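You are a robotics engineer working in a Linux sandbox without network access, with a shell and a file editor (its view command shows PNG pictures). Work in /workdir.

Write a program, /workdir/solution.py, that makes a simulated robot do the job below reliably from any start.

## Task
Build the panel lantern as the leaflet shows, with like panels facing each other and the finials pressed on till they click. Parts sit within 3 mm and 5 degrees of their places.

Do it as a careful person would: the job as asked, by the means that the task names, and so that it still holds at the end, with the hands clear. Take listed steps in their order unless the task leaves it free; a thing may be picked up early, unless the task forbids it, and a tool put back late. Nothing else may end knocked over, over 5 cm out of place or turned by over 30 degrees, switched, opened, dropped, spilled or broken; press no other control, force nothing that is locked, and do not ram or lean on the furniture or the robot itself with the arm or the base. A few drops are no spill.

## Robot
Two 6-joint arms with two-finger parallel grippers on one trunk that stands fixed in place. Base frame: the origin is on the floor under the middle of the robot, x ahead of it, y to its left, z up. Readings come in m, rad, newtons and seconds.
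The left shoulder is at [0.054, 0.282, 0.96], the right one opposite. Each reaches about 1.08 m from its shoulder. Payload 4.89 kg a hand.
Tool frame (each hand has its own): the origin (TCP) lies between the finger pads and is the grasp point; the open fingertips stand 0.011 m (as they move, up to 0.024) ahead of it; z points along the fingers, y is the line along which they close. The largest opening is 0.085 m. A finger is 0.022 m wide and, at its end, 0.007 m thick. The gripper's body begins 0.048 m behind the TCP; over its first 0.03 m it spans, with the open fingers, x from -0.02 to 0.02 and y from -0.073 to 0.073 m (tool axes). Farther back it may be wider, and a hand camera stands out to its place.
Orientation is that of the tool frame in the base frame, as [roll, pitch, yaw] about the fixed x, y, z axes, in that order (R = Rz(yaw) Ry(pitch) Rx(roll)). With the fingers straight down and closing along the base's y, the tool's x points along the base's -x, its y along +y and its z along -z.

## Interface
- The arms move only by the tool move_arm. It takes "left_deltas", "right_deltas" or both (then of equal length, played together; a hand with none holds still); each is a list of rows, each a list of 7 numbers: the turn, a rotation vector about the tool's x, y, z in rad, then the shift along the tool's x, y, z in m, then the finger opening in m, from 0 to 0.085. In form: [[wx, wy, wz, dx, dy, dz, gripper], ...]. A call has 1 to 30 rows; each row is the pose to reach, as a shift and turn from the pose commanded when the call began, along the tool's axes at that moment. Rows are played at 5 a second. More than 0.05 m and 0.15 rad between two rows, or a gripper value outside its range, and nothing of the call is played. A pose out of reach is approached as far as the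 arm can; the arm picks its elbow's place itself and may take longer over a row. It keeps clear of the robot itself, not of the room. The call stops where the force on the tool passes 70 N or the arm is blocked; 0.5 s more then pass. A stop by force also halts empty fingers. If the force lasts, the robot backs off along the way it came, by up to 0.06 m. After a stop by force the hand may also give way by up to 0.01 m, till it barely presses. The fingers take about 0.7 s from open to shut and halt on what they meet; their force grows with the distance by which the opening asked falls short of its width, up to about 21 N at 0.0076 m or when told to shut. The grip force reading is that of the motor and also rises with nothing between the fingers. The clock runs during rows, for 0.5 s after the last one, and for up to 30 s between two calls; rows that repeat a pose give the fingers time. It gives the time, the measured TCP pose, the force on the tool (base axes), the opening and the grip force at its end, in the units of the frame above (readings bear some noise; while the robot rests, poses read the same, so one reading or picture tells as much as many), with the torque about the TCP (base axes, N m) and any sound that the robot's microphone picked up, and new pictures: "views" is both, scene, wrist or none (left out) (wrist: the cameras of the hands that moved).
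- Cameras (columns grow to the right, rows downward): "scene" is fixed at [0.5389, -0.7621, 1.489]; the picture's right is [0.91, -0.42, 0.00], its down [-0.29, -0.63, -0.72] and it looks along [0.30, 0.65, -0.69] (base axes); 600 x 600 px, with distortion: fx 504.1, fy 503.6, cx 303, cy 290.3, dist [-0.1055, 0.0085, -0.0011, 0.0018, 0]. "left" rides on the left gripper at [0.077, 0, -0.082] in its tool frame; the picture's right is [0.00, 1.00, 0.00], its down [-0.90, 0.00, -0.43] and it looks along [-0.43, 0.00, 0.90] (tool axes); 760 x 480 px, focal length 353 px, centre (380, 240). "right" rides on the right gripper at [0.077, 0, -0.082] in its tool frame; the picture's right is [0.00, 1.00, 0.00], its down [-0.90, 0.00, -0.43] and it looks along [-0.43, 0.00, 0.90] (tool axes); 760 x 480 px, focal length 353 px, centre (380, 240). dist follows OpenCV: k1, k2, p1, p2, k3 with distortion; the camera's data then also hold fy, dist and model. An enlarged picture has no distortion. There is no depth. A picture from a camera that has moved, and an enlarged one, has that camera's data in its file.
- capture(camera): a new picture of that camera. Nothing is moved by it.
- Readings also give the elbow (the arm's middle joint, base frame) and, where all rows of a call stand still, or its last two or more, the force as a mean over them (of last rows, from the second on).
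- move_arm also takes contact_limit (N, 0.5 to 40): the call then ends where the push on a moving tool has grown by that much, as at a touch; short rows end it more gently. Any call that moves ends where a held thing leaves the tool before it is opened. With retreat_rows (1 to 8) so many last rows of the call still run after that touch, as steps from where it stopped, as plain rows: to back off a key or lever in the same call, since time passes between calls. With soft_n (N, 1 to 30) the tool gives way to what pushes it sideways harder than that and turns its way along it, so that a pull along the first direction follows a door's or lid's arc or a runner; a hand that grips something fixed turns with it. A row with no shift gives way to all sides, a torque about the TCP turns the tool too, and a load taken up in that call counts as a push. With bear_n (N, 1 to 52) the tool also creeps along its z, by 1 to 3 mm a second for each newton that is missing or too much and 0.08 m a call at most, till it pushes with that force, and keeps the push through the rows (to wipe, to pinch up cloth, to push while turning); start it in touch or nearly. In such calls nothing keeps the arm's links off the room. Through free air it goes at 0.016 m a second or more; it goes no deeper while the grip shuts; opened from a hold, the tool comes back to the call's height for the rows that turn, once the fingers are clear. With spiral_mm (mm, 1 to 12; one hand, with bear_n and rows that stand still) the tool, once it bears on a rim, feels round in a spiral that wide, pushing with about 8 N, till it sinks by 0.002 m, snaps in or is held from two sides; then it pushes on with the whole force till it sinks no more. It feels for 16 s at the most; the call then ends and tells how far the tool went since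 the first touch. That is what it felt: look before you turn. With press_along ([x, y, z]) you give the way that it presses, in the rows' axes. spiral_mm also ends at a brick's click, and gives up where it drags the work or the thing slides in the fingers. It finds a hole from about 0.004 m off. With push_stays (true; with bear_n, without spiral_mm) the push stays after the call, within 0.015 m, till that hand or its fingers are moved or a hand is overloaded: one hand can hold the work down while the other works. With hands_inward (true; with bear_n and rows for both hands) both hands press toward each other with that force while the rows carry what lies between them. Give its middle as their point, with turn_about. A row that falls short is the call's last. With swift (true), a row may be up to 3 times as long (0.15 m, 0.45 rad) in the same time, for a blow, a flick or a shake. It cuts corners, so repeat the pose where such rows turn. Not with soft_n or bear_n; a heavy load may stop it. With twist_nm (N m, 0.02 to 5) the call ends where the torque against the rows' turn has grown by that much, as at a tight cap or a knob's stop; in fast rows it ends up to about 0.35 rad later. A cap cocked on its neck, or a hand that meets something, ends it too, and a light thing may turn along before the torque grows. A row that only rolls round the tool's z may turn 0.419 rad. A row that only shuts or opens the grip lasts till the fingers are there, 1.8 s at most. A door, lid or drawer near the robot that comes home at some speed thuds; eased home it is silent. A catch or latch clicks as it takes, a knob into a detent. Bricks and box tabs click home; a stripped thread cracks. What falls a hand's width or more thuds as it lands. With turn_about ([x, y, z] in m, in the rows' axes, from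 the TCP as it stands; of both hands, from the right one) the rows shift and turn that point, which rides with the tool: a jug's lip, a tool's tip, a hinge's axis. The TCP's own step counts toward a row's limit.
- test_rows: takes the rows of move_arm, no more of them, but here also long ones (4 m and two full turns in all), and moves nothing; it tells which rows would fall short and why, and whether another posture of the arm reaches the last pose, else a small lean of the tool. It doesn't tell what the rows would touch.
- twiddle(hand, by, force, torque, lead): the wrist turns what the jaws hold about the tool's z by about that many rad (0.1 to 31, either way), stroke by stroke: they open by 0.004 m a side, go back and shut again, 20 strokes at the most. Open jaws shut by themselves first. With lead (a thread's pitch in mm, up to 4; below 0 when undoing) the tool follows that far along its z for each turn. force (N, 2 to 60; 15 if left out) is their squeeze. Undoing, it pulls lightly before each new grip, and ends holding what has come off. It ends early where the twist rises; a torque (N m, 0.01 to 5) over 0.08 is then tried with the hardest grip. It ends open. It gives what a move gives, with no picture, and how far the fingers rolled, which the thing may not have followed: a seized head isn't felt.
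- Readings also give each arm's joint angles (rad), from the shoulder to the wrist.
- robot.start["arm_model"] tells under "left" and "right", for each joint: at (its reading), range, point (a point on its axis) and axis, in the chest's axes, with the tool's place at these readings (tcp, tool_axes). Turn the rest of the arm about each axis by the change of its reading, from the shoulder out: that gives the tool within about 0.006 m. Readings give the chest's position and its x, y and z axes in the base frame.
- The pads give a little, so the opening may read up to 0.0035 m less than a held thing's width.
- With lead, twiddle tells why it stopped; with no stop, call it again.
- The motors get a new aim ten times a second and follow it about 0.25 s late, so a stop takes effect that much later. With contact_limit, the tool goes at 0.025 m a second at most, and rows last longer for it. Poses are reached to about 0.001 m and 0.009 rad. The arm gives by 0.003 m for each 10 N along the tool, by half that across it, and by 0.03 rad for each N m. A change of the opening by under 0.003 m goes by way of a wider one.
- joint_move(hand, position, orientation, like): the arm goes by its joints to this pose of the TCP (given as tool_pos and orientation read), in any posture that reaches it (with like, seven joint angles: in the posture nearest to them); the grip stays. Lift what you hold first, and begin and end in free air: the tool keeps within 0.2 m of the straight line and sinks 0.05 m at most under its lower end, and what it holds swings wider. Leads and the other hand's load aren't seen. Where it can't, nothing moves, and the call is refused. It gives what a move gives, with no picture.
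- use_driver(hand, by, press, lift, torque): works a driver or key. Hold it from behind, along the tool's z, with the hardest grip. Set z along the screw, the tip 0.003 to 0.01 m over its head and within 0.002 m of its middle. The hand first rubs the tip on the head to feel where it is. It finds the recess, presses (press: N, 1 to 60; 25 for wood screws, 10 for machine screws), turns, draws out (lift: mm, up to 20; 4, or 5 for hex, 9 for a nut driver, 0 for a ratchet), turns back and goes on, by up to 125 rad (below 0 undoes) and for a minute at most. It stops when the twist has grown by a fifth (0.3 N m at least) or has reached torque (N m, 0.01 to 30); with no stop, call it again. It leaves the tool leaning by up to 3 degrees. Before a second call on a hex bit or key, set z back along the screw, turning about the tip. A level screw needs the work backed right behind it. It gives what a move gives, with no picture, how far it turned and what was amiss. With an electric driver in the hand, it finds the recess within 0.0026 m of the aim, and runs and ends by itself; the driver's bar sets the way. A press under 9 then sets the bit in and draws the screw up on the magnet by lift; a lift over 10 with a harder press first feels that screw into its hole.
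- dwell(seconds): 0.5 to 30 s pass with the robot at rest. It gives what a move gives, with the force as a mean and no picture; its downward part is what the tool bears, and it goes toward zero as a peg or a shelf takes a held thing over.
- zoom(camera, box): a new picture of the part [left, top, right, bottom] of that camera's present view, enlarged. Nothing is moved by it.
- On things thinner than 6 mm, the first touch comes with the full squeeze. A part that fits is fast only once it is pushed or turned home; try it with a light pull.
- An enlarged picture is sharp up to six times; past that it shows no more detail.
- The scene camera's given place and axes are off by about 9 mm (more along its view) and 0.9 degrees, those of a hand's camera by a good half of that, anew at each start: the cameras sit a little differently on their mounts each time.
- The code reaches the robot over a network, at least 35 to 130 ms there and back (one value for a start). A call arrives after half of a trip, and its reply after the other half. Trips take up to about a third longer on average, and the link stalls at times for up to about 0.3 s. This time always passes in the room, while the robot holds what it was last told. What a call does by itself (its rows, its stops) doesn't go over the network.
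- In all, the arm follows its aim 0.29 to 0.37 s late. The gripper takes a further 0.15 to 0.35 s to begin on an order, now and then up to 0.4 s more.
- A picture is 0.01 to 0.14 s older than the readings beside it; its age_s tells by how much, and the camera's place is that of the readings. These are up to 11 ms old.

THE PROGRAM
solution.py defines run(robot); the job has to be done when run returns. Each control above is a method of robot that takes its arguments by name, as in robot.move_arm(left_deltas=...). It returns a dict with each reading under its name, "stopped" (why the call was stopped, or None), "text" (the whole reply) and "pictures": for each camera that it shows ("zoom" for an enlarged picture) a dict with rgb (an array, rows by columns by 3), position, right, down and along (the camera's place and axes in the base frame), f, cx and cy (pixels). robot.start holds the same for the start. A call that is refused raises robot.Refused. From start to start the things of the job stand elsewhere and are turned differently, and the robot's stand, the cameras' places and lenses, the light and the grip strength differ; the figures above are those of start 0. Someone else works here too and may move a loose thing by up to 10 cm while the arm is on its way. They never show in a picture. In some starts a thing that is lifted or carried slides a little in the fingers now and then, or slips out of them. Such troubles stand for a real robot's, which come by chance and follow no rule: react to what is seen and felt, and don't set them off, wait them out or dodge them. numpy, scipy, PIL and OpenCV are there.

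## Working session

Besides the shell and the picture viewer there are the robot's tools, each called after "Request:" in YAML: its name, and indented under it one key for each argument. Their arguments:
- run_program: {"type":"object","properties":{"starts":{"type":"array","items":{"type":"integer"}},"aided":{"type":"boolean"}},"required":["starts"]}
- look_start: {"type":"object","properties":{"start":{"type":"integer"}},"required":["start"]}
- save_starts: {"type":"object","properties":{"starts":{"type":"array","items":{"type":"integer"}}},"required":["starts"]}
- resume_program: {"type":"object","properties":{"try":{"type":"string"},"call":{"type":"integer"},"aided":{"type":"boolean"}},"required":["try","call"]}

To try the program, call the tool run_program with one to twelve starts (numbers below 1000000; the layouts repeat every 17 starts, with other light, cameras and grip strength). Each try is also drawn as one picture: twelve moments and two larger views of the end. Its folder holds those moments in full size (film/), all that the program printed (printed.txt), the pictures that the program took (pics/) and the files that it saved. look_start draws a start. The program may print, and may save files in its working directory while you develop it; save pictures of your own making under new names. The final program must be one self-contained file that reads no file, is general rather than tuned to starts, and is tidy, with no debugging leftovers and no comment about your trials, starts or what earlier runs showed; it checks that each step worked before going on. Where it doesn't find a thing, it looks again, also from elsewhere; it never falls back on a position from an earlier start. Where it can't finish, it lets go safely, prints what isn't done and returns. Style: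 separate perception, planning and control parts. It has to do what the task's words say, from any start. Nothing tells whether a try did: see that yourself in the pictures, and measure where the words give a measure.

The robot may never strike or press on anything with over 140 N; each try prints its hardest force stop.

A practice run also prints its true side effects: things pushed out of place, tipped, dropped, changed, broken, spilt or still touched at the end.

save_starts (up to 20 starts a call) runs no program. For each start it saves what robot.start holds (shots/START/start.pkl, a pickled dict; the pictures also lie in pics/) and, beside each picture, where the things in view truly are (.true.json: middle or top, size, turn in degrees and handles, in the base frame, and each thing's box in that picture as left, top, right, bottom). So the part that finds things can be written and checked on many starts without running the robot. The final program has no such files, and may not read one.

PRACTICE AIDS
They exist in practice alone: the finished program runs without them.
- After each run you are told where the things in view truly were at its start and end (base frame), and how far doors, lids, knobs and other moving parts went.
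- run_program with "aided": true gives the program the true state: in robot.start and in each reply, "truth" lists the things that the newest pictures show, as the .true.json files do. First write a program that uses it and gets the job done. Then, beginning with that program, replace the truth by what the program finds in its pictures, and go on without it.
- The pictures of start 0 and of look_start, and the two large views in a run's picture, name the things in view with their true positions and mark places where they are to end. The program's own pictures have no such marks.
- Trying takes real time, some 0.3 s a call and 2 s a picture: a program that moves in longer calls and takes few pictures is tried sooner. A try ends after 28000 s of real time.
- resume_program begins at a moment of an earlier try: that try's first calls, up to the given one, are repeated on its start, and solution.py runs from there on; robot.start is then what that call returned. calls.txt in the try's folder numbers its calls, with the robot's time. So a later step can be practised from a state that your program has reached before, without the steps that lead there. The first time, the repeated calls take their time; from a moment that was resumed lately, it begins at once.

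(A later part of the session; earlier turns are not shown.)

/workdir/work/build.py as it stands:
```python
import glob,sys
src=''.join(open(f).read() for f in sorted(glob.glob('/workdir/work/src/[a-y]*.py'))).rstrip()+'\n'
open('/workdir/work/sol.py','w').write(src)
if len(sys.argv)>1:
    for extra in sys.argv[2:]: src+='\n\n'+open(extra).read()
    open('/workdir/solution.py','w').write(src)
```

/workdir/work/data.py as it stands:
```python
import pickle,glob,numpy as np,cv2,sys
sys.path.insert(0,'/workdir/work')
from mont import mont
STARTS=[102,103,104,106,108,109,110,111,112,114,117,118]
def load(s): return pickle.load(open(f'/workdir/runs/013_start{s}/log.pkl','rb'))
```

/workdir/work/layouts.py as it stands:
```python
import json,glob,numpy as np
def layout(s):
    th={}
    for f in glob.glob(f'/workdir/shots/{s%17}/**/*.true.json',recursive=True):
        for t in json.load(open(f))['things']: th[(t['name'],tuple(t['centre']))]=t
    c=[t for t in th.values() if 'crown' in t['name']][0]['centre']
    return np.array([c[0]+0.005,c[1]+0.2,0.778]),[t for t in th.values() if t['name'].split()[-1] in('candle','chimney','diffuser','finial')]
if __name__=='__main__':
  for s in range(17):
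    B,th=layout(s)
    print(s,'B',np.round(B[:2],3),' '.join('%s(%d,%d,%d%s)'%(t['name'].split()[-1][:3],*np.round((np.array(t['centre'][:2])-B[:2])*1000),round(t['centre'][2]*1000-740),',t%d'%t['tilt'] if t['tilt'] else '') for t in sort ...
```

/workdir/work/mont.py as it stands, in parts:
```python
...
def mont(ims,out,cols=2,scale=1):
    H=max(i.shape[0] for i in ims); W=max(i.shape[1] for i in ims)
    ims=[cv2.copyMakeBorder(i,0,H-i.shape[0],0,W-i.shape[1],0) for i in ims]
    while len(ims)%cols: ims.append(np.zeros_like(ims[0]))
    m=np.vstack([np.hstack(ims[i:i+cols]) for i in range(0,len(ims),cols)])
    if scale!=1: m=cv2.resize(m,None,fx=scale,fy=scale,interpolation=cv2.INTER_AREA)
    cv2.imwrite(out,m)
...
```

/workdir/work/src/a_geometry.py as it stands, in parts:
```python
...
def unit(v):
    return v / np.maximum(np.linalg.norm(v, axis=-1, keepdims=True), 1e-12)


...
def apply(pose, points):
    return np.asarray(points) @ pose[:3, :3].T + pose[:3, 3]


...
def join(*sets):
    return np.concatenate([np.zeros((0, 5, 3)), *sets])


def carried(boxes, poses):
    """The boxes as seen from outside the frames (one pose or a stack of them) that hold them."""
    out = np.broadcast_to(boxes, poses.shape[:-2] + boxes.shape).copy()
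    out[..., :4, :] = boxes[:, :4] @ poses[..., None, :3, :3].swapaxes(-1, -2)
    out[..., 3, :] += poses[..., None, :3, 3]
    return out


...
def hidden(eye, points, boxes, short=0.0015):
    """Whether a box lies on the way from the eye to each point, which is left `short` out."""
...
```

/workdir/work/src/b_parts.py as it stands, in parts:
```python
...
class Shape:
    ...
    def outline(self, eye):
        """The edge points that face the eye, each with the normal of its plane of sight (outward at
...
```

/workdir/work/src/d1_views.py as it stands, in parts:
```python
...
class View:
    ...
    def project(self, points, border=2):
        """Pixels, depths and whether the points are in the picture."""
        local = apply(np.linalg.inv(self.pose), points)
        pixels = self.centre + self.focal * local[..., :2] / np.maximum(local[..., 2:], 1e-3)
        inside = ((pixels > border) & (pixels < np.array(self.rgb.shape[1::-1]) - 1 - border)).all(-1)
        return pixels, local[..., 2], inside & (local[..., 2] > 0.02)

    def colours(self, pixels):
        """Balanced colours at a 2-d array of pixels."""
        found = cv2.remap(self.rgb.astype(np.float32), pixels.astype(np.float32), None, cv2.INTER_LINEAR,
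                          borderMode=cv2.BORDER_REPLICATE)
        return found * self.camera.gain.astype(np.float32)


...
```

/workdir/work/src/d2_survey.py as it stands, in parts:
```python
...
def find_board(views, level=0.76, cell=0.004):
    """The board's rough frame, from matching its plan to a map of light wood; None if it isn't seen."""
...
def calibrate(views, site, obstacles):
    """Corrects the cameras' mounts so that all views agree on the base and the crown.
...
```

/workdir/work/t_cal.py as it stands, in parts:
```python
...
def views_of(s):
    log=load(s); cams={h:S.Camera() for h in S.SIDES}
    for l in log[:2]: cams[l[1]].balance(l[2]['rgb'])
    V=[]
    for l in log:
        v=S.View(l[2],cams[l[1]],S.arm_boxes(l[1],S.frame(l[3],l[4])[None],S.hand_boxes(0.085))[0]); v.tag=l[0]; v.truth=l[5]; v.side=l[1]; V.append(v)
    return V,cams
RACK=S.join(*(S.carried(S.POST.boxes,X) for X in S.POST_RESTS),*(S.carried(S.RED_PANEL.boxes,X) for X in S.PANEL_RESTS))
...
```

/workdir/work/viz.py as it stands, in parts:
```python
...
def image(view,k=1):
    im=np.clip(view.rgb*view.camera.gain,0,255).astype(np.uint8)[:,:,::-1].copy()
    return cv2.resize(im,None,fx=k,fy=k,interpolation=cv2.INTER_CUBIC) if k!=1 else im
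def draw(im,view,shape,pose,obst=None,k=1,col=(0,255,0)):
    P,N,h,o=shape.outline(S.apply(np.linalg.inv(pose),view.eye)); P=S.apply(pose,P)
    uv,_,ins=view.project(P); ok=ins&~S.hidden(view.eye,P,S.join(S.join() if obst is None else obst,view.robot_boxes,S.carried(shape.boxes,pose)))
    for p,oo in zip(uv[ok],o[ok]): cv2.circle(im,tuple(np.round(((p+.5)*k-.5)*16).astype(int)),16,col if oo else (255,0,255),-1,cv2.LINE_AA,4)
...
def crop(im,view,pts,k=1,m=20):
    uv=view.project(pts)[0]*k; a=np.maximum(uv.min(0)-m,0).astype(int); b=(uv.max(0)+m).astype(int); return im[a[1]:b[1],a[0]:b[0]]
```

View /workdir/start0/pics/000_scene.png

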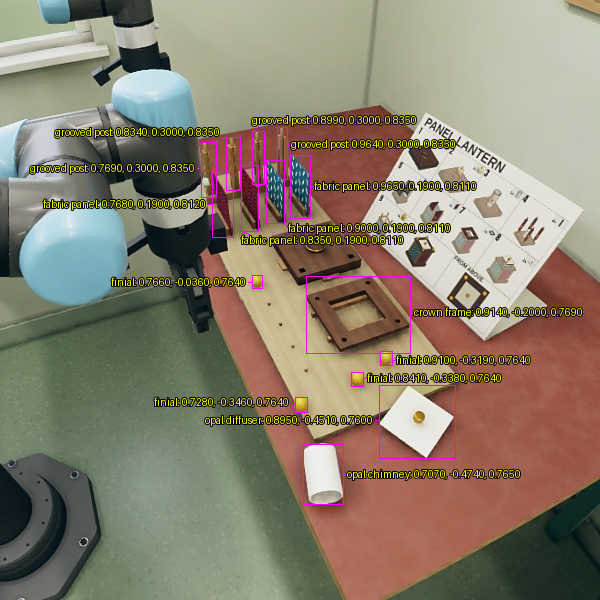

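```bash
cd /workdir/work; cat base.py; cat e13.py; cat ../solution.py | tail -80; python3 layouts.py
```

```text
import numpy as np, cv2, pickle, time
from scipy.spatial.transform import Rotation as Rot, Slerp
def pose_of(r,h):
    return np.array(r[h+'_tool_pos']), Rot.from_euler('xyz',r[h+'_orientation']).as_matrix()
DOWN=np.diag([-1.,1.,-1.])
def Rz(a): return Rot.from_euler('z',a,degrees=True).as_matrix()
def Ry(a): return Rot.from_euler('y',a,degrees=True).as_matrix()
def Rx(a): return Rot.from_euler('x',a,degrees=True).as_matrix()
class Arm:
    def __init__(s,robot,h):
        s.robot=robot; s.h=h; s.p,s.R=pose_of(robot.start,h); s.g=0.085; s.last=robot.start
    def go(s,p,R=None,g=None,step=0.04,rstep=0.13,hold=0,views='none',**kw):
        p=np.array(p,float); R=s.R if R is None else R; g=s.g if g is None else g
        d=s.R.T@(p-s.p); w=Rot.from_matrix(s.R.T@R).as_rotvec()
        n=int(max(1,np.ceil(np.linalg.norm(d)/step),np.ceil(np.linalg.norm(w)/rstep)))
        if n+hold>30:
            s.go((p+s.p)/2,s.R@Rot.from_rotvec(w/2).as_matrix(),g,step,rstep,**kw); return s.go(p,R,g,step,rstep,hold,views,**kw)
        rows=[list(w*k/n)+list(d*k/n)+[g] for k in range(1,n+1)]
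        rows+=[rows[-1]]*hold
        rows=[[float(x) for x in r] for r in rows]
        r=s.robot.move_arm(**{s.h+'_deltas':rows},views=views,**kw)
        s.last=r; s.g=g
        s.p,s.R=p,R
        mp,mR=pose_of(r,s.h)
        if r['stopped']: s.p,s.R=mp,mR
        print(s.h,'go',np.round(p,4),'err',np.round((mp-p)*1000,1),np.round(np.degrees(Rot.from_matrix(mR@R.T).as_rotvec()),2),'F',r[s.h+'_wrist_force'],'w',r[s.h+'_gripper_width'],r['stopped'])
        return r
def ik(h,p,R):
    """returns q(6), slack (m of unused reach)"""
    M=np.diag([1,1 if h=='left' else -1,1.])
    p=M@np.array(p,float); z=M@R[:,2]; x=M@R[:,0]
    W=p-0.242*z-np.array([0.06,0.42,0.96]); rho=np.hypot(W[0],W[1])
    psi=np.arctan2(W[1],W[0])+np.arcsin(0.134/rho)
    e=np.array([np.cos(psi),np.sin(psi),0]); a=np.array([-e[1],e[0],0])
    n=np.cross(z,a); n/=np.linalg.norm(n)
    J=W-0.1*n; r,hh=J@e,J[2]; D=np.hypot(r,hh)
    q3=np.arccos(np.clip((D*D-0.425**2-0.392**2)/(2*0.425*0.392),-1,1))
    q2=np.arctan2(r,hh)-np.arctan2(0.392*np.sin(q3),0.425+0.392*np.cos(q3))
    q4=q2+q3-np.arctan2(-n[2],n@e)
    q5=np.arccos(-z@a)
    q6=np.arctan2(np.cross(-n,x)@(-z),(-n)@x)
    return np.array([-psi,q2,q3,q4,q5,q6]),0.817-D
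def ray(pic,u,v):
    return np.array(pic['along'])+np.array(pic['right'])*(u-pic['cx'])/pic['f']+np.array(pic['down'])*(v-pic['cy'])/pic['f']
def onplane(pic,u,v,z):
    d=ray(pic,u,v); o=np.array(pic['position']); return o+d*(z-o[2])/d[2]
CAMP=np.array([0.077,0,-0.082]); _a=np.array([-0.4307,0,0.9025]); CAMR=np.array([[0,1,0],[-0.9025,0,-0.4307],_a]).T
class Arm2:
    def __init__(s,robot,h,log):
        s.robot=robot; s.h=h; s.p,s.R=pose_of(robot.start,h); s.g=0.085; s.last=robot.start; s.log=log
    def go(s,p,R=None,g=None,step=0.04,rstep=0.13,hold=0,views='none',quiet=False,**kw):
        p=np.array(p,float); R=s.R if R is None else R; g=s.g if g is None else g
        q,sl=ik(s.h,p,R)
        if sl<0.001 and not kw.pop('force',False): print('UNREACHABLE',s.h,p,sl); return None
        d=s.R.T@(p-s.p); w=Rot.from_matrix(s.R.T@R).as_rotvec()
        n=int(max(1,np.ceil(np.linalg.norm(d)/step),np.ceil(np.linalg.norm(w)/rstep)))
        if n+hold>30:
            s.go((p+s.p)/2,s.R@Rot.from_rotvec(w/2).as_matrix(),g,step,rstep,**kw); return s.go(p,R,g,step,rstep,hold,views,**kw)
        rows=[list(w*k/n)+list(d*k/n)+[g] for k in range(1,n+1)]
        rows+=[rows[-1]]*hold
        rows=[[float(x) for x in r] for r in rows]
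        r=s.robot.move_arm(**{s.h+'_deltas':rows},views=views,**kw)
        s.last=r; s.g=g
        s.p,s.R=pose_of(r,s.h)
        if not quiet: print('%.1f'%r['t'],s.h,'go',np.round(p,4),'err',np.round((s.p-p)*1000,1),np.round(np.degrees(Rot.from_matrix(s.R@R.T).as_rotvec()),2),'F',r[s.h+'_wrist_force'],'w',r[s.h+'_gripper_width'],r[s.h+'_grasp_force'],'slack %.3f'%sl,r['stopped'],r.get('sound'))
        return r
    def aim(s,target,R,dist,**kw):
        c=np.array(target)-dist*(R@CAMR[:,2]); return s.go(c-R@CAMP,R,hold=2,**kw)
    def cap(s,tag=''):
        r=s.robot.capture(camera=s.h); s.log.append((tag,s.h,r['pictures'][s.h],s.p,s.R,r.get('truth'))); return r['pictures'][s.h]
    def zoom(s,target,k,tag=''):
        c=s.R.T@(np.array(target)-s.p)-CAMP; c=CAMR.T@c
        u,v=380+353*c[0]/c[2],240+353*c[1]/c[2]; w,h=380/k,240/k
        u=np.clip(u,w,760-w); v=np.clip(v,h,480-h)
        r=s.robot.zoom(camera=s.h,box=[int(u-w),int(v-h),int(u+w),int(v+h)]); s.log.append((tag,s.h,r['pictures']['zoom'],s.p,s.R,r.get('truth'))); return r['pictures']['zoom']
def fk(h,q):
    psi=-q[0]; e=np.array([np.cos(psi),np.sin(psi),0]); a=np.array([-e[1],e[0],0]); k=np.array([0,0,1.])
    J=np.array([0.06,0.42,0.96])+0.425*(np.sin(q[1])*e+np.cos(q[1])*k)+0.392*(np.sin(q[1]+q[2])*e+np.cos(q[1]+q[2])*k)
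    pt=q[1]+q[2]-q[3]; n=np.cos(pt)*e-np.sin(pt)*k; W=J-0.134*a+0.1*n
    z=-a*np.cos(q[4])-np.cross(n,a)*np.sin(q[4]); x=-n*np.cos(q[5])+np.cross(z,n)*np.sin(q[5])
    M=np.array([1,1 if h=='left' else -1,1.]); x=x*M; zz=z*M
    return (W+0.242*z)*M,np.array([x,np.cross(zz,x),zz]).T
def travel(s,p,R,g=None,hold=2):
    g=s.g if g is None else g
    q0,_=ik(s.h,s.p,s.R); q1,sl=ik(s.h,p,R)
    if sl<0.002 or abs(q1[5])>3.04: print('UNREACHABLE',s.h,p,sl,q1); return None
    n=2
    while True:
        P=[fk(s.h,q0+(q1-q0)*t) for t in np.linspace(0,1,n+1)]
        if max(max(np.linalg.norm(a[0]-b[0])/0.045,Rot.from_matrix(a[1].T@b[1]).magnitude()/0.14) for a,b in zip(P,P[1:]))<1: break
        n+=1
    P=P[1:]+[P[-1]]*hold
    while P:
        rows=[[float(v) for v in list(Rot.from_matrix(s.R.T@b).as_rotvec())+list(s.R.T@(a-s.p))+[g]] for a,b in P[:30]]; P=P[30:]
        r=s.robot.move_arm(**{s.h+'_deltas':rows},views='none'); s.p,s.R=pose_of(r,s.h)
    s.g=g; s.last=r
    print('%.1f'%r['t'],s.h,'travel',np.round(p,4),'err',np.round((s.p-p)*1000,1),np.round(np.degrees(Rot.from_matrix(s.R@R.T).as_rotvec()),2),'slack %.3f'%sl,r['stopped'])
    return r
Arm2.travel=travel
def aim(s,target,R,dist,**kw):
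    c=np.array(target)-dist*(R@CAMR[:,2]); return s.travel(c-R@CAMP,R,**kw)
Arm2.aim=aim
UP=np.array([0,0,1.])
class Arm3(Arm2):
    """tracks the commanded pose"""
    def __init__(s,robot,h,log):
        super().__init__(robot,h,log); s.cp,s.cR=s.p.copy(),s.R.copy(); s.P=np.eye(3)*0.25; s.PR=0.25; s.g=min(0.085,max(0,robot.start[h+'_gripper_width']))
    def play(s,poses,g=None,quiet=False,**kw):
        g=s.g if g is None else g
        while poses:
            part,poses=poses[:30],poses[30:]
            rows=[[float(v) for v in list(Rot.from_matrix(s.cR.T@b).as_rotvec())+list(s.cR.T@(a-s.cp))+[g]] for a,b in part]
            r=s.robot.move_arm(**{s.h+'_deltas':rows},views='none',**kw); s.p,s.R=pose_of(r,s.h); s.last=r; s.g=g
            p0,R0=s.cp,s.cR; F=np.array(r[s.h+'_wrist_force'])
            if r['stopped']:
                path=[(p0,R0)]+part; best=None
                for (a,A),(b,Bm) in zip(path,path[1:]):
                    d=b-a; t=np.clip((s.p-a)@d/max(d@d,1e-12),0,1); e=np.linalg.norm(a+t*d-s.p)
                    if best is None or e<best[0]: best=(e,a+t*d,A@Rot.from_rotvec(t*Rot.from_matrix(A.T@Bm).as_rotvec()).as_matrix(),d)
                s.cp,s.cR=best[1],best[2]; d=best[3]/max(np.linalg.norm(best[3]),1e-9); s.P+=np.outer(d,d); poses=[]
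            else:
                s.cp,s.cR=part[-1]
            e=s.p-s.cp; w=Rot.from_matrix(s.R@s.cR.T).as_rotvec()
            if not quiet: print('%.1f'%r['t'],s.h[0],np.round(s.cp,4),'e',np.round(e*1000,1),np.round(np.degrees(w),2),'F',r[s.h+'_wrist_force'],'T',r[s.h+'_ft_torque'],'w',r[s.h+'_gripper_width'],'sl %.3f'%ik(s.h,s.cp,s.cR)[1],(r['stopped'] or '')[:60],[l for l in r['text'].split('\n') if not l.startswith(('left','right','chest','t:','stopped'))] or '')
            if np.linalg.norm(F)<2.5 and not r['stopped'] and 'bear_n' not in kw:
                if np.linalg.norm(e)>0.0022 or np.linalg.norm(w)>0.012:
                    s.cp,s.cR=s.p.copy(),s.R.copy(); s.P=np.eye(3)*0.25; s.PR=0.25; print('  resync')
                elif np.linalg.norm(s.cp-p0)>0.002:
                    s.P+=np.eye(3)*0.002; K=s.P@np.linalg.inv(s.P+np.eye(3)*0.25); s.cp=s.cp+K@e; s.P=(np.eye(3)-K)@s.P
                if Rot.from_matrix(R0.T@s.cR).magnitude()>0.02 and np.linalg.norm(w)<0.012:
                    k=s.PR/(s.PR+0.25); s.cR=Rot.from_rotvec(k*w).as_matrix()@s.cR; s.PR*=1-k
        return r
    def go(s,p,R=None,g=None,step=0.04,rstep=0.13,hold=0,**kw):
        p=np.array(p,float); R=s.cR if R is None else R
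        d=p-s.cp; w=Rot.from_matrix(s.cR.T@R).as_rotvec()
        n=int(max(1,np.ceil(np.linalg.norm(d)/step),np.ceil(np.linalg.norm(w)/rstep)))
        P=[(s.cp+d*k/n,s.cR@Rot.from_rotvec(w*k/n).as_matrix()) for k in range(1,n+1)]
        return s.play(P+[P[-1]]*hold,g,**kw)
    def by(s,d,**kw): return s.go(s.cp+np.array(d),**kw)
    def grip(s,g): return s.go(s.cp,g=g)
    def travel(s,p,R,g=None,hold=1):
        q0,_=ik(s.h,s.cp,s.cR); q1,sl=ik(s.h,p,R)
        if sl<0.001 or abs(q1[5])>3.04: raise RuntimeError(('UNREACHABLE',s.h,p,sl,q1))
        n=2
        while True:
            P=[fk(s.h,q0+(q1-q0)*t) for t in np.linspace(0,1,n+1)]
            if max(max(np.linalg.norm(a[0]-b[0])/0.045,Rot.from_matrix(a[1].T@b[1]).magnitude()/0.14) for a,b in zip(P,P[1:]))<1: break
            n+=1
        return s.play(P[1:]+[P[-1]]*hold,g)
def run(robot):
    log=[]
    L=Arm3(robot,'left',log); R=Arm3(robot,'right',log)
    np.set_printoptions(suppress=True)
    import io,contextlib
    try:
        with contextlib.redirect_stdout(io.StringIO()): go(robot,L,R,log)
    finally: pickle.dump(log,open('log.pkl','wb'))
def go(robot,L,R,log):
    T=Ry(8)@DOWN
    L.travel(np.array([0.68,0.22,1.17])-T@CAMP,T,g=0.085); R.travel(np.array([0.68,-0.33,1.17])-T@CAMP,T,g=0.085); L.cap('over'); R.cap('over')
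    things={(t['name'],round(t['centre'][0],2),round(t['centre'][1],2)):t for l in log for t in l[5]}
    c=[t for t in things.values() if 'crown' in t['name']][0]['centre']; B=np.array([c[0]+0.005,c[1]+0.2,0.778])
    for A,s,O in ((R,-1,L),(L,1,R)):
        O.travel([0.5,-s*0.5,1.1],DOWN)
        for yaw,tilt,d in ((-10,0,0.3),(35,22,0.27),(-30,30,0.4),(-75,8,0.29)):
            try: A.aim(B+[0,-0.04,0],Rz(s*yaw)@Ry(-tilt)@DOWN,d); A.cap('cal')
            except RuntimeError: pass
        for t in things.values():
            p=np.array(t['centre'])
            if t['name'].split()[-1] in('candle','chimney','diffuser','finial') and (p[1]>-0.05)==(s>0):
                for yaw,tilt in ((-35,12),(30,15)):
                    try: A.aim(p,Rz(s*yaw)@Ry(-tilt)@DOWN,0.31); A.zoom(p,2.5,t['name'])
                    except RuntimeError: pass
        rows=[[float(v) for v in list(Rot.from_matrix(s.R.T@b).as_rotvec())+list(s.R.T@(a-s.p))+[g]] for a,b in P[:30]]; P=P[30:]
        r=s.robot.move_arm(**{s.h+'_deltas':rows},views='none'); s.p,s.R=pose_of(r,s.h)
    s.g=g; s.last=r
    print('%.1f'%r['t'],s.h,'travel',np.round(p,4),'err',np.round((s.p-p)*1000,1),np.round(np.degrees(Rot.from_matrix(s.R@R.T).as_rotvec()),2),'slack %.3f'%sl,r['stopped'])
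    return r
Arm2.travel=travel
def aim(s,target,R,dist,**kw):
    c=np.array(target)-dist*(R@CAMR[:,2]); return s.travel(c-R@CAMP,R,**kw)
Arm2.aim=aim
UP=np.array([0,0,1.])
class Arm3(Arm2):
    """tracks the commanded pose"""
    def __init__(s,robot,h,log):
        super().__init__(robot,h,log); s.cp,s.cR=s.p.copy(),s.R.copy(); s.P=np.eye(3)*0.25; s.PR=0.25; s.g=min(0.085,max(0,robot.start[h+'_gripper_width']))
    def play(s,poses,g=None,quiet=False,**kw):
        g=s.g if g is None else g
        while poses:
            part,poses=poses[:30],poses[30:]
            rows=[[float(v) for v in list(Rot.from_matrix(s.cR.T@b).as_rotvec())+list(s.cR.T@(a-s.cp))+[g]] for a,b in part]
            r=s.robot.move_arm(**{s.h+'_deltas':rows},views='none',**kw); s.p,s.R=pose_of(r,s.h); s.last=r; s.g=g
            p0,R0=s.cp,s.cR; F=np.array(r[s.h+'_wrist_force'])
            if r['stopped']:
                path=[(p0,R0)]+part; best=None
                for (a,A),(b,Bm) in zip(path,path[1:]):
                    d=b-a; t=np.clip((s.p-a)@d/max(d@d,1e-12),0,1); e=np.linalg.norm(a+t*d-s.p)
                    if best is None or e<best[0]: best=(e,a+t*d,A@Rot.from_rotvec(t*Rot.from_matrix(A.T@Bm).as_rotvec()).as_matrix(),d)
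                s.cp,s.cR=best[1],best[2]; d=best[3]/max(np.linalg.norm(best[3]),1e-9); s.P+=np.outer(d,d); poses=[]
            else:
                s.cp,s.cR=part[-1]
            e=s.p-s.cp; w=Rot.from_matrix(s.R@s.cR.T).as_rotvec()
            if not quiet: print('%.1f'%r['t'],s.h[0],np.round(s.cp,4),'e',np.round(e*1000,1),np.round(np.degrees(w),2),'F',r[s.h+'_wrist_force'],'T',r[s.h+'_ft_torque'],'w',r[s.h+'_gripper_width'],'sl %.3f'%ik(s.h,s.cp,s.cR)[1],(r['stopped'] or '')[:60],[l for l in r['text'].split('\n') if not l.startswith(('left','right','chest','t:','stopped'))] or '')
            if np.linalg.norm(F)<2.5 and not r['stopped'] and 'bear_n' not in kw:
                if np.linalg.norm(e)>0.0022 or np.linalg.norm(w)>0.012:
                    s.cp,s.cR=s.p.copy(),s.R.copy(); s.P=np.eye(3)*0.25; s.PR=0.25; print('  resync')
                elif np.linalg.norm(s.cp-p0)>0.002:
                    s.P+=np.eye(3)*0.002; K=s.P@np.linalg.inv(s.P+np.eye(3)*0.25); s.cp=s.cp+K@e; s.P=(np.eye(3)-K)@s.P
                if Rot.from_matrix(R0.T@s.cR).magnitude()>0.02 and np.linalg.norm(w)<0.012:
                    k=s.PR/(s.PR+0.25); s.cR=Rot.from_rotvec(k*w).as_matrix()@s.cR; s.PR*=1-k
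        return r
    def go(s,p,R=None,g=None,step=0.04,rstep=0.13,hold=0,**kw):
        p=np.array(p,float); R=s.cR if R is None else R
        d=p-s.cp; w=Rot.from_matrix(s.cR.T@R).as_rotvec()
        n=int(max(1,np.ceil(np.linalg.norm(d)/step),np.ceil(np.linalg.norm(w)/rstep)))
        P=[(s.cp+d*k/n,s.cR@Rot.from_rotvec(w*k/n).as_matrix()) for k in range(1,n+1)]
        return s.play(P+[P[-1]]*hold,g,**kw)
    def by(s,d,**kw): return s.go(s.cp+np.array(d),**kw)
    def grip(s,g): return s.go(s.cp,g=g)
    def travel(s,p,R,g=None,hold=1):
        q0,_=ik(s.h,s.cp,s.cR); q1,sl=ik(s.h,p,R)
        if sl<0.001 or abs(q1[5])>3.04: raise RuntimeError(('UNREACHABLE',s.h,p,sl,q1))
        n=2
        while True:
            P=[fk(s.h,q0+(q1-q0)*t) for t in np.linspace(0,1,n+1)]
            if max(max(np.linalg.norm(a[0]-b[0])/0.045,Rot.from_matrix(a[1].T@b[1]).magnitude()/0.14) for a,b in zip(P,P[1:]))<1: break
            n+=1
        return s.play(P[1:]+[P[-1]]*hold,g)
def run(robot):
    log=[]
    L=Arm3(robot,'left',log); R=Arm3(robot,'right',log)
    np.set_printoptions(suppress=True)
    import io,contextlib
    try:
        with contextlib.redirect_stdout(io.StringIO()): go(robot,L,R,log)
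    finally: pickle.dump(log,open('log.pkl','wb'))
def go(robot,L,R,log):
    T=Ry(8)@DOWN
    L.travel(np.array([0.68,0.22,1.17])-T@CAMP,T,g=0.085); R.travel(np.array([0.68,-0.33,1.17])-T@CAMP,T,g=0.085); L.cap('over'); R.cap('over')
    things={(t['name'],round(t['centre'][0],2),round(t['centre'][1],2)):t for l in log for t in l[5]}
    c=[t for t in things.values() if 'crown' in t['name']][0]['centre']; B=np.array([c[0]+0.005,c[1]+0.2,0.778])
    for A,s,O in ((R,-1,L),(L,1,R)):
        O.travel([0.5,-s*0.5,1.1],DOWN)
        for yaw,tilt,d in ((-10,0,0.3),(35,22,0.27),(-30,30,0.4),(-75,8,0.29)):
            try: A.aim(B+[0,-0.04,0],Rz(s*yaw)@Ry(-tilt)@DOWN,d); A.cap('cal')
            except RuntimeError: pass
        for t in things.values():
            p=np.array(t['centre'])
            if t['name'].split()[-1] in('candle','chimney','diffuser','finial') and (p[1]>-0.05)==(s>0):
                for yaw,tilt in ((-35,12),(30,15)):
                    try: A.aim(p,Rz(s*yaw)@Ry(-tilt)@DOWN,0.31); A.zoom(p,2.5,t['name'])
                    except RuntimeError: pass
0 B [0.919 0.   ] can(-214,177,27,t25) fin(-191,-346,24) fin(-153,-36,24) fin(-78,-338,24) fin(-9,-319,24) chi(-212,-474,25,t90) dif(-24,-451,20,t7)
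1 B [0.869 0.   ] can(-214,-78,27,t25) fin(-108,50,24) fin(-131,-255,24) fin(-143,67,24) fin(150,-271,10,t89) chi(-187,-307,49) dif(-124,-403,25)
2 B [0.869 0.   ] can(-136,83,33) fin(-223,233,12) fin(-228,10,12) fin(-241,-377,12) fin(-99,-362,24) chi(-231,-428,25,t90) dif(53,-368,25)
3 B [0.869 0.05 ] can(-221,64,21) fin(-184,-4,24) fin(-185,-56,24) fin(-181,-338,24) fin(-136,-312,24) chi(-223,-230,37) dif(22,-370,25)
4 B [ 0.869 -0.1  ] can(-232,-329,21) fin(-160,-48,24) fin(-137,-317,24) fin(-151,77,24) fin(-189,-107,24) chi(-120,-436,37) dif(27,-352,25)
5 B [0.869 0.1  ] can(-191,-279,33) fin(-54,136,24) fin(-218,-397,12) fin(-220,-157,12) fin(-65,-425,12) chi(-44,-364,49) dif(63,-380,25)
6 B [0.869 0.   ] can(-211,-192,28,t30) fin(-213,-339,12) fin(-161,108,24) fin(-139,38,24) fin(-193,-437,12) chi(-143,-88,49) dif(-18,-400,25)
7 B [0.869 0.   ] can(-227,234,21) fin(138,-107,12) fin(-231,-82,12) fin(-151,27,24) fin(-223,-31,12) chi(-145,-141,49) dif(25,-446,21,t8)
8 B [0.869 0.1  ] can(-168,87,33) fin(107,-57,12) fin(-127,-85,24) fin(8,-303,24) fin(-15,-406,24) chi(-190,-103,49) dif(-142,-382,25)
9 B [ 0.869 -0.1  ] can(-229,296,21) fin(-216,-67,10,t89) fin(-104,-442,12) fin(-141,56,24) fin(-137,-22,24) chi(-134,-105,49) dif(68,-414,25,t12)
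10 B [0.869 0.   ] can(-190,-248,33) fin(-245,39,12) fin(-125,-282,24) fin(-166,-107,24) fin(87,-313,24) chi(-226,-184,43,t15) dif(-5,-444,21,t8)
11 B [0.919 0.   ] can(-191,165,33) fin(-232,-198,12) fin(-127,-182,24) fin(-218,-124,12) fin(-190,-41,24) chi(-136,-402,49) dif(34,-425,23,t11)
12 B [0.869 0.   ] can(-231,30,21) fin(-136,-142,24) fin(-56,130,24) fin(-228,-70,12) fin(-214,-292,10,t87) chi(-223,-436,26,t90) dif(9,-406,25)
13 B [ 0.869 -0.05 ] can(-223,-2,21) fin(-60,112,24) fin(-169,-402,24) fin(-142,-448,12) fin(-106,-82,24) chi(-181,-334,49) dif(-2,-442,21,t8)
14 B [0.869 0.05 ] can(-127,-236,33) fin(-152,-405,24) fin(-113,-100,24) fin(-206,-91,12) fin(119,-224,12) chi(-194,-349,49) dif(-38,-362,25)
15 B [0.869 0.05 ] can(-146,93,33) fin(-20,114,24) fin(53,-351,24) fin(-117,-337,24) fin(-176,-76,24) chi(-159,-485,26,t90) dif(-37,-423,23,t12)
16 B [0.869 0.1  ] can(-216,-221,27,t23) fin(-228,-157,12) fin(-127,16,24) fin(-189,42,24) fin(-211,-303,12) chi(-50,-442,42,t15) dif(-166,-395,25)
```

```bash
cd /workdir/work; export OMP_NUM_THREADS=1; python3 build.py; cat > t_ov.py <<'EOF'
from t_cal import *
s=int(sys.argv[1])
V,cams=views_of(s); B,_=layout(s)
site=S.find_board(V[:2]); C=[v for v in V if v.tag in('over','cal')]
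P=S.calibrate(C,site,RACK)
print([ (i,v.tag,v.side) for i,v in enumerate(V)])
base=P[S.BASE]
ims=[]
for v in C[2:6]:
    k=2; im=image(v,k)
    draw(im,v,S.BASE,base,S.carried(RACK,base),k); draw(im,v,S.CROWN,P[S.CROWN],S.carried(RACK,base),k)
    ims.append(crop(im,v,S.apply(base,[(-.09,.09,0),(.09,.09,0),(-.09,-.29,0),(.09,-.29,0),(-.09,0,-.026)]),k))
mont(ims,'m.png',2)
EOF
python3 t_ov.py 102; ls ../runs/013_start102 ../runs/012_start11 ../runs/011_start11 ../runs/007_start11
```

```text
[(0, 'over', 'left'), (1, 'over', 'right'), (2, 'cal', 'right'), (3, 'cal', 'right'), (4, 'cal', 'right'), (5, 'opal chimney', 'right'), (6, 'opal chimney', 'right'), (7, 'opal diffuser', 'right'), (8, 'opal diffuser', 'right'), (9, 'finial', 'right'), (10, 'finial', 'right'), (11, 'finial', 'right'), (12, 'finial', 'right'), (13, 'finial', 'right'), (14, 'finial', 'right'), (15, 'cal', 'left'), (16, 'cal', 'left'), (17, 'battery candle', 'left'), (18, 'battery candle', 'left'), (19, 'finial', 'left'), (20, 'finial', 'left')]
../runs/007_start11:
calls.txt
film.png
log.pkl
printed.txt
solution.py

../runs/011_start11:
calls.txt
film.png
log.pkl
printed.txt
solution.py

../runs/012_start11:
calls.txt
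film.png
log.pkl
printed.txt
solution.py

../runs/013_start102:
calls.txt
film.png
log.pkl
printed.txt
solution.py
```

View /workdir/work/m.png

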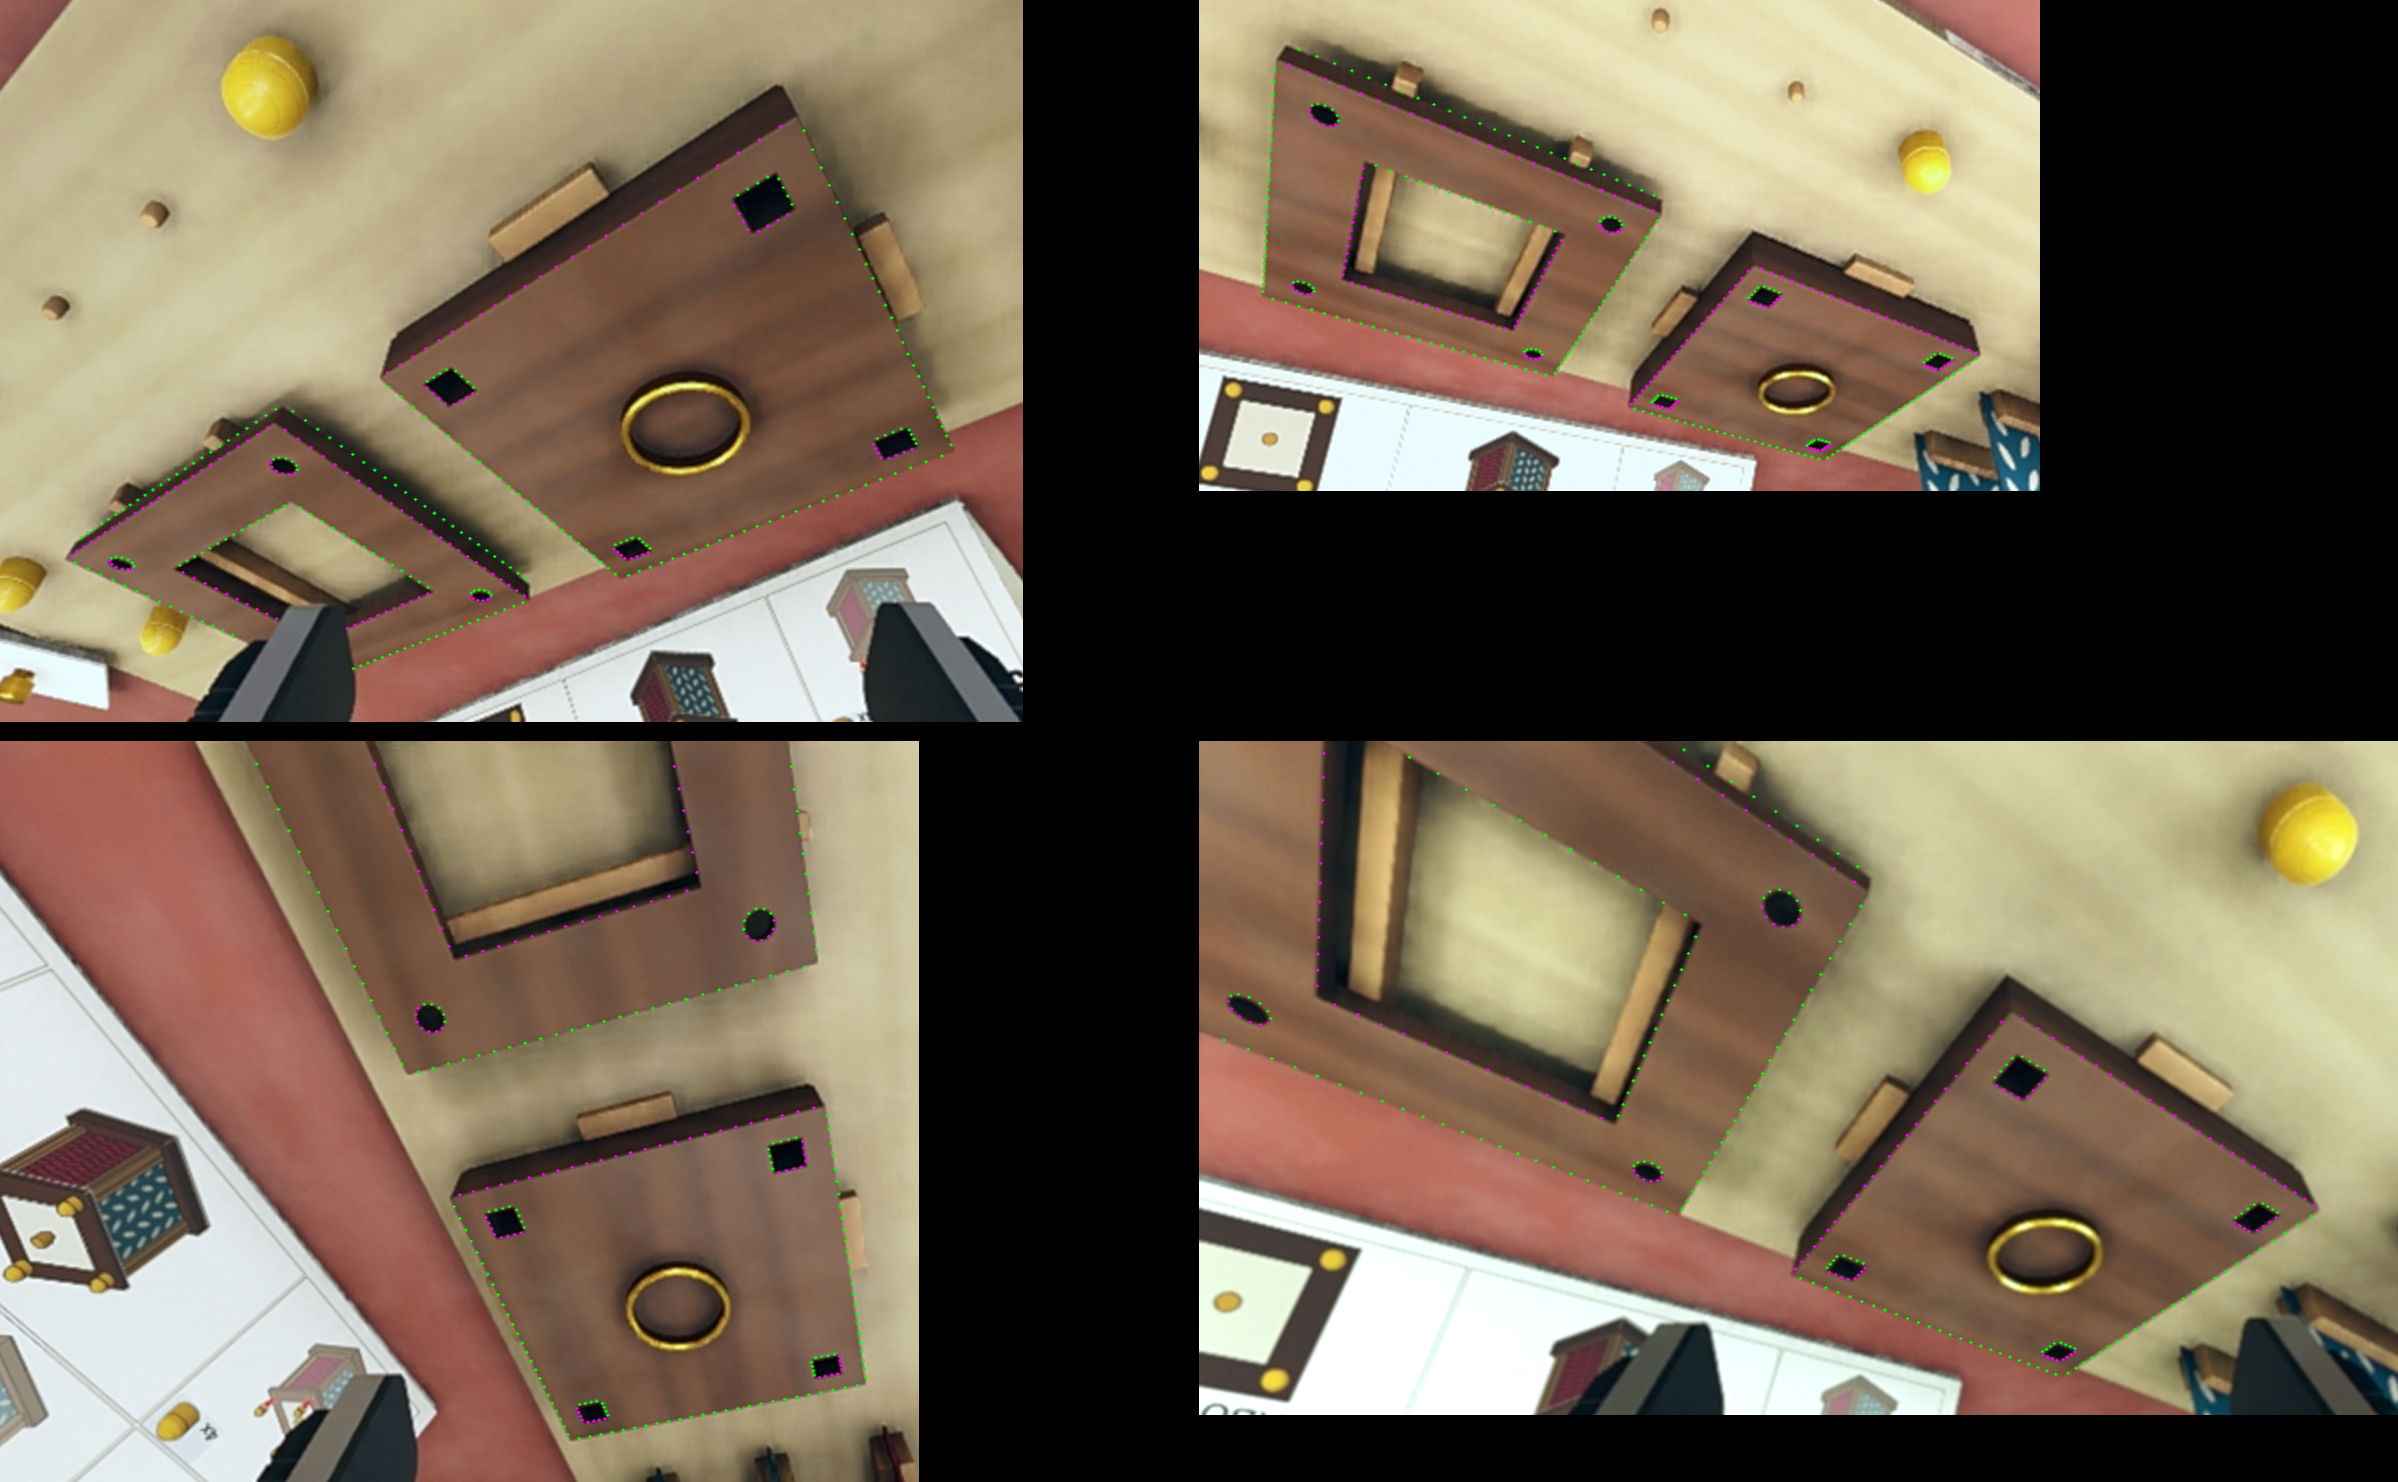

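```bash
cd /workdir/work; export OMP_NUM_THREADS=1; cat > t_gam.py <<'EOF'
from t_cal import *
import itertools
from scipy import ndimage
# residual per edge class for different gammas, with free per-view pose + class offsets
for s in (102,103,104,108,109,110):
    V,cams=views_of(s); B,_=layout(s)
    site=S.find_board(V[:2]); C=[v for v in V if v.tag in('over','cal')]
    P=S.calibrate(C,site,RACK)
    if P is None: print(s,'none'); continue
    for shape in (S.BASE,S.CROWN):
      out=[]
      for g in (1,2.2):
        rows=[];rhs=[]
        for vi,v in enumerate(C[2:]):
            pose=P[shape]
            pts,nrm,h,o=shape.outline(S.apply(np.linalg.inv(pose),v.eye)); loc=pts.copy()
            pts=S.apply(pose,pts); nrm=nrm@pose[:3,:3].T
            uv,d,ins=v.project(pts,6); ok=ins&~S.hidden(v.eye,pts,S.join(v.robot_boxes,S.carried(shape.boxes,pose),S.carried(RACK,P[S.BASE])))
            if ok.sum()<50: continue
            pts,nrm,o,uv,d,loc=[a[ok] for a in (pts,nrm,o,uv,d,loc)]
            flat=nrm@v.pose[:3,:2]; ac=S.unit(flat)
            sc=np.arange(-5,6); col=v.colours(uv[:,None]+sc[:,None]*ac[:,None])
            col=255*(col/255)**g
            gr=np.linalg.norm(ndimage.gaussian_filter1d(col,0.9,axis=1,order=1),axis=2)
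            i=gr[:,3:8].argmax(1)+3; n=np.arange(len(i)); b,c,a=gr[n,i-1],gr[n,i],gr[n,i+1]
            off=sc[i]+0.5*(a-b)/np.maximum(2*c-a-b,1e-9); good=(c>a)&(c>b)&(c>2)
            m=abs(loc[:,:2]).max(1); cls=np.where(m>0.07,0,np.where(m>0.045,2,4))+(~o)*1; cls[(loc[:,2]<1e-4)&(shape is S.CROWN)]=6
            J=np.c_[nrm,np.cross(pts-pose[:3,3],nrm)]
            for k in np.flatnonzero(good):
                r=np.zeros(7+6*8); r[cls[k]]=1; r[7+6*vi:13+6*vi]=J[k]; rows.append(r); rhs.append(off[k]*d[k]/v.focal*1000)
        A=np.array(rows); y=np.array(rhs); w=np.ones(len(y))
        for it in range(8):
            x=np.linalg.solve((A.T*w)@A+1e-6*np.eye(A.shape[1]),(A.T*w)@y); w=1/(1+((A@x-y)/0.25)**2)
        out.append(np.r_[x[:7],np.median(abs(A@x-y))])
      print(s,shape.name,*out)
EOF
python3 t_gam.py
```

```text
102 base [ 0.19 -0.27  0.79 -0.04  0.    0.    0.    0.09] [-0.04 -0.16  0.11 -0.03  0.    0.    0.    0.08]
102 crown [ 0.16  0.    0.58  0.1  -0.03 -0.05 -0.62  0.11] [-0.01  0.04  0.05  0.03 -0.2  -0.15 -0.31  0.09]
103 base [ 0.19 -0.19  0.53  0.04  0.    0.    0.    0.1 ] [ 0.01 -0.14  0.05  0.    0.    0.    0.    0.08]
103 crown [ 0.08 -0.03  0.43  0.09 -0.06 -0.07 -0.36  0.12] [-0.06 -0.04  0.    0.   -0.2  -0.14 -0.19  0.1 ]
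104 base [ 0.11 -0.21  0.37  0.01  0.    0.    0.    0.09] [-0.03 -0.18  0.02 -0.01  0.    0.    0.    0.09]
104 crown [-0.03 -0.02  0.25  0.06 -0.06 -0.11 -0.34  0.1 ] [-0.12 -0.03 -0.06 -0.   -0.18 -0.15 -0.18  0.09]
108 base [ 0.15 -0.21  0.64  0.07  0.    0.    0.    0.11] [-0.03 -0.18  0.05  0.    0.    0.    0.    0.08]
108 crown [ 0.06 -0.01  0.53  0.13  0.02 -0.09 -0.38  0.12] [-0.09 -0.04  0.04  0.02 -0.17 -0.16 -0.08  0.1 ]
109 base [ 0.2  -0.26  0.55 -0.    0.    0.    0.    0.11] [-0.   -0.19  0.07 -0.01  0.    0.    0.    0.09]
109 crown [ 0.07 -0.02  0.39  0.09 -0.03 -0.11 -0.36  0.13] [-0.06 -0.03 -0.   -0.   -0.18 -0.16 -0.13  0.11]
110 base [ 0.2  -0.2   0.67  0.03  0.    0.    0.    0.09] [-0.   -0.18  0.09 -0.03  0.    0.    0.    0.08]
110 crown [ 0.09 -0.07  0.6   0.13  0.03 -0.06 -0.55  0.13] [-0.09 -0.04  0.04  0.04 -0.2  -0.12 -0.2   0.11]
```

```bash
cd /workdir; cut -c1-190 runs/008_start11/printed.txt | sed -n 1,95p
```

```text
209.0 l [0.965  0.2408 0.9056] e [-1.  -0.2  0. ] [-0.12 -0.05  0.09] F [-0.4, 0.5, 0.8] T [0.0, 0.02, 0.0] w 0.0249 sl 0.012  
210.4 l [0.965  0.1998 0.8769] e [ 0.2 -0.5 -0.3] [ 0.06  0.05 -0.06] F [0.4, -0.8, 0.3] T [-0.01, 0.0, -0.02] w 0.0249 sl 0.017  
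212.0 l [0.9651 0.1997 0.8768] e [ 0.  -0.4 -0.2] [0.06 0.08 0.01] F [-0.5, 0.8, 0.0] T [0.01, 0.06, -0.01] w 0.0024 sl 0.017  
213.4 l [0.9651 0.1997 0.9018] e [-0.4 -0.5  0. ] [ 0.06 -0.03  0.04] F [1.2, -0.2, -1.4] T [-0.02, 0.0, 0.02] w 0.0024 sl 0.014  
214.4 l [0.945  0.1995 0.9218] e [ 0.4  0.3 -1.3] [-0.06 -0.03  0.04] F [0.2, -0.3, -0.2] T [0.01, -0.02, 0.01] w 0.0024 sl 0.032  
216.2 l [0.9451 0.1996 1.0465] e [-0.7 -0.9  0.5] [ 0.06 -0.03  0.04] F [0.0, 0.3, 0.5] T [-0.01, -0.02, 0.0] w 0.0024 sl 0.003  
220.7 l [0.9201 0.058  1.0579] e [0.9 0.1 0.3] [0.01 0.21 0.22] F [0.1, 0.6, -0.4] T [0.03, 0.02, 0.01] w 0.0024 sl 0.107  
221.9 l [0.9186 0.058  1.0309] e [ 0.4  0.9 -0. ] [0.01 0.21 0.11] F [-0.5, 0.4, -0.6] T [0.01, 0.0, 0.02] w 0.0024 sl 0.114  
222.9 l [0.9191 0.058  1.0299] e [ 0.2  0.3 -0.4] [0.01 0.21 0.11] F [-0.6, 0.1, -0.7] T [0.02, 0.0, -0.03] w 0.0024 sl 0.114  
225.1 l [0.9191 0.058  1.0229] e [0.4 0.2 0.3] [0.01 0.21 0.11] F [-0.5, -0.8, -0.8] T [0.0, 0.01, 0.0] w 0.0024 sl 0.115  
226.1 l [0.9221 0.058  1.0209] e [ 0.3  0.2 -0.7] [0.01 0.21 0.11] F [0.6, -0.6, -0.3] T [-0.01, 0.01, 0.02] w 0.0024 sl 0.113  
228.3 l [0.9221 0.058  1.0139] e [0.8 0.1 0.2] [0.01 0.21 0.11] F [0.3, -0.4, 0.5] T [0.03, 0.03, -0.05] w 0.0024 sl 0.115  
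230.3 l [0.9092 0.058  1.0026] e [ 0.9 -0.2 -0.2] [-0.02 -0.    0.06] F [0.5, 0.4, -0.5] T [0.02, -0.02, 0.02] w 0.0024 sl 0.136  
232.3 l [0.9092 0.058  0.9726] e [ 0.4  0.6 -0.3] [-0.05  0.11  0.02] F [0.6, 1.2, 0.1] T [0.0, 0.02, -0.03] w 0.0024 sl 0.140  
236.1 l [0.9092 0.058  0.9016] e [0.4 0.2 0.7] [-0.05 -0.12  0.02] F [-0.2, 0.3, 2.4] T [-0.01, -0.04, 0.01] w 0.0024 sl 0.144  
237.6 l [0.9092 0.058  0.9017] e [ 0.1  0.2 -0.2] [-0.05  0.11  0.02] F [0.4, -0.2, 2.7] T [0.02, 0.14, 0.0] w 0.0201 sl 0.144  
238.8 l [0.8765 0.058  0.9346] e [ 0.2 -0.3 -0.9] [-0.05 -0.12  0.02] F [-0.3, -0.3, -0.9] T [-0.01, 0.01, -0.01] w 0.0201 sl 0.172  
240.0 l [0.8465 0.058  0.9845] e [-1.  -0.1 -1.4] [ 0.02 -0.12  0.12] F [0.0, 0.3, 1.2] T [0.03, -0.03, -0.01] w 0.0201 sl 0.194  
245.9 l [0.835  0.269  0.8892] e [ 1.   0.1 -0.2] [0.21 0.03 0.1 ] F [0.0, 0.3, -0.2] T [0.02, 0.03, 0.0] w 0.025 sl 0.123  
247.3 l [0.835  0.2214 0.8737] e [ 0.1 -0.2 -0.2] [ 0.17  0.06 -0.03] F [-0.7, 0.1, 0.8] T [0.0, 0.0, -0.01] w 0.025 sl 0.135  
248.9 l [0.835  0.2214 0.8737] e [-0.1 -0.3 -0.1] [-0.12 -0.01  0.13] F [0.4, 0.6, 0.4] T [0.01, 0.03, -0.02] w 0.0024 sl 0.135  
250.3 l [0.835  0.2214 0.8987] e [0.1 0.  0. ] [-0.12 -0.03  0.08] F [-0.6, -0.6, 0.6] T [0.03, 0.01, 0.02] w 0.0024 sl 0.133  
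251.3 l [0.835  0.2214 0.9187] e [-0.9 -0.7 -0.5] [-0.12 -0.07  0.19] F [0.0, -0.2, -0.2] T [0.0, -0.01, 0.02] w 0.0024 sl 0.131  
252.9 l [0.8349 0.2213 1.0436] e [-0.3 -1.   0.4] [-0.18  0.    0.13] F [1.0, 0.4, -0.7] T [0.01, -0.01, 0.02] w 0.0024 sl 0.104  
Traceback (most recent call last):
  File "solution.py", line 152, in run
    try: go(robot,L,R)
         ~~^^^^^^^^^^^
  File "solution.py", line 188, in go
    panel(L,R,0.835,72,0.02,[1,0,0],1.5,0.022,0)
    ~~~~~^^^^^^^^^^^^^^^^^^^^^^^^^^^^^^^^^^^^^^^
  File "solution.py", line 167, in panel
    L.travel(M+0.035*UP-g@T@bot,g@T)
    ~~~~~~~~^^^^^^^^^^^^^^^^^^^^^^^^
  File "solution.py", line 141, in travel
    if sl<0.001 or abs(q1[5])>3.04: raise RuntimeError(('UNREACHABLE',s.h,p,sl,q1))
                                    ^^^^^^^^^^^^^^^^^^^^^^^^^^^^^^^^^^^^^^^^^^^^^^^
RuntimeError: ('UNREACHABLE', 'left', array([0.96678084, 0.02021485, 1.05649363]), np.float64(-0.009637834996623407), array([ 0.04763198,  1.36121068,  0.        ,  1.55006379,  0.40778585,
       -1.45081664]))
```

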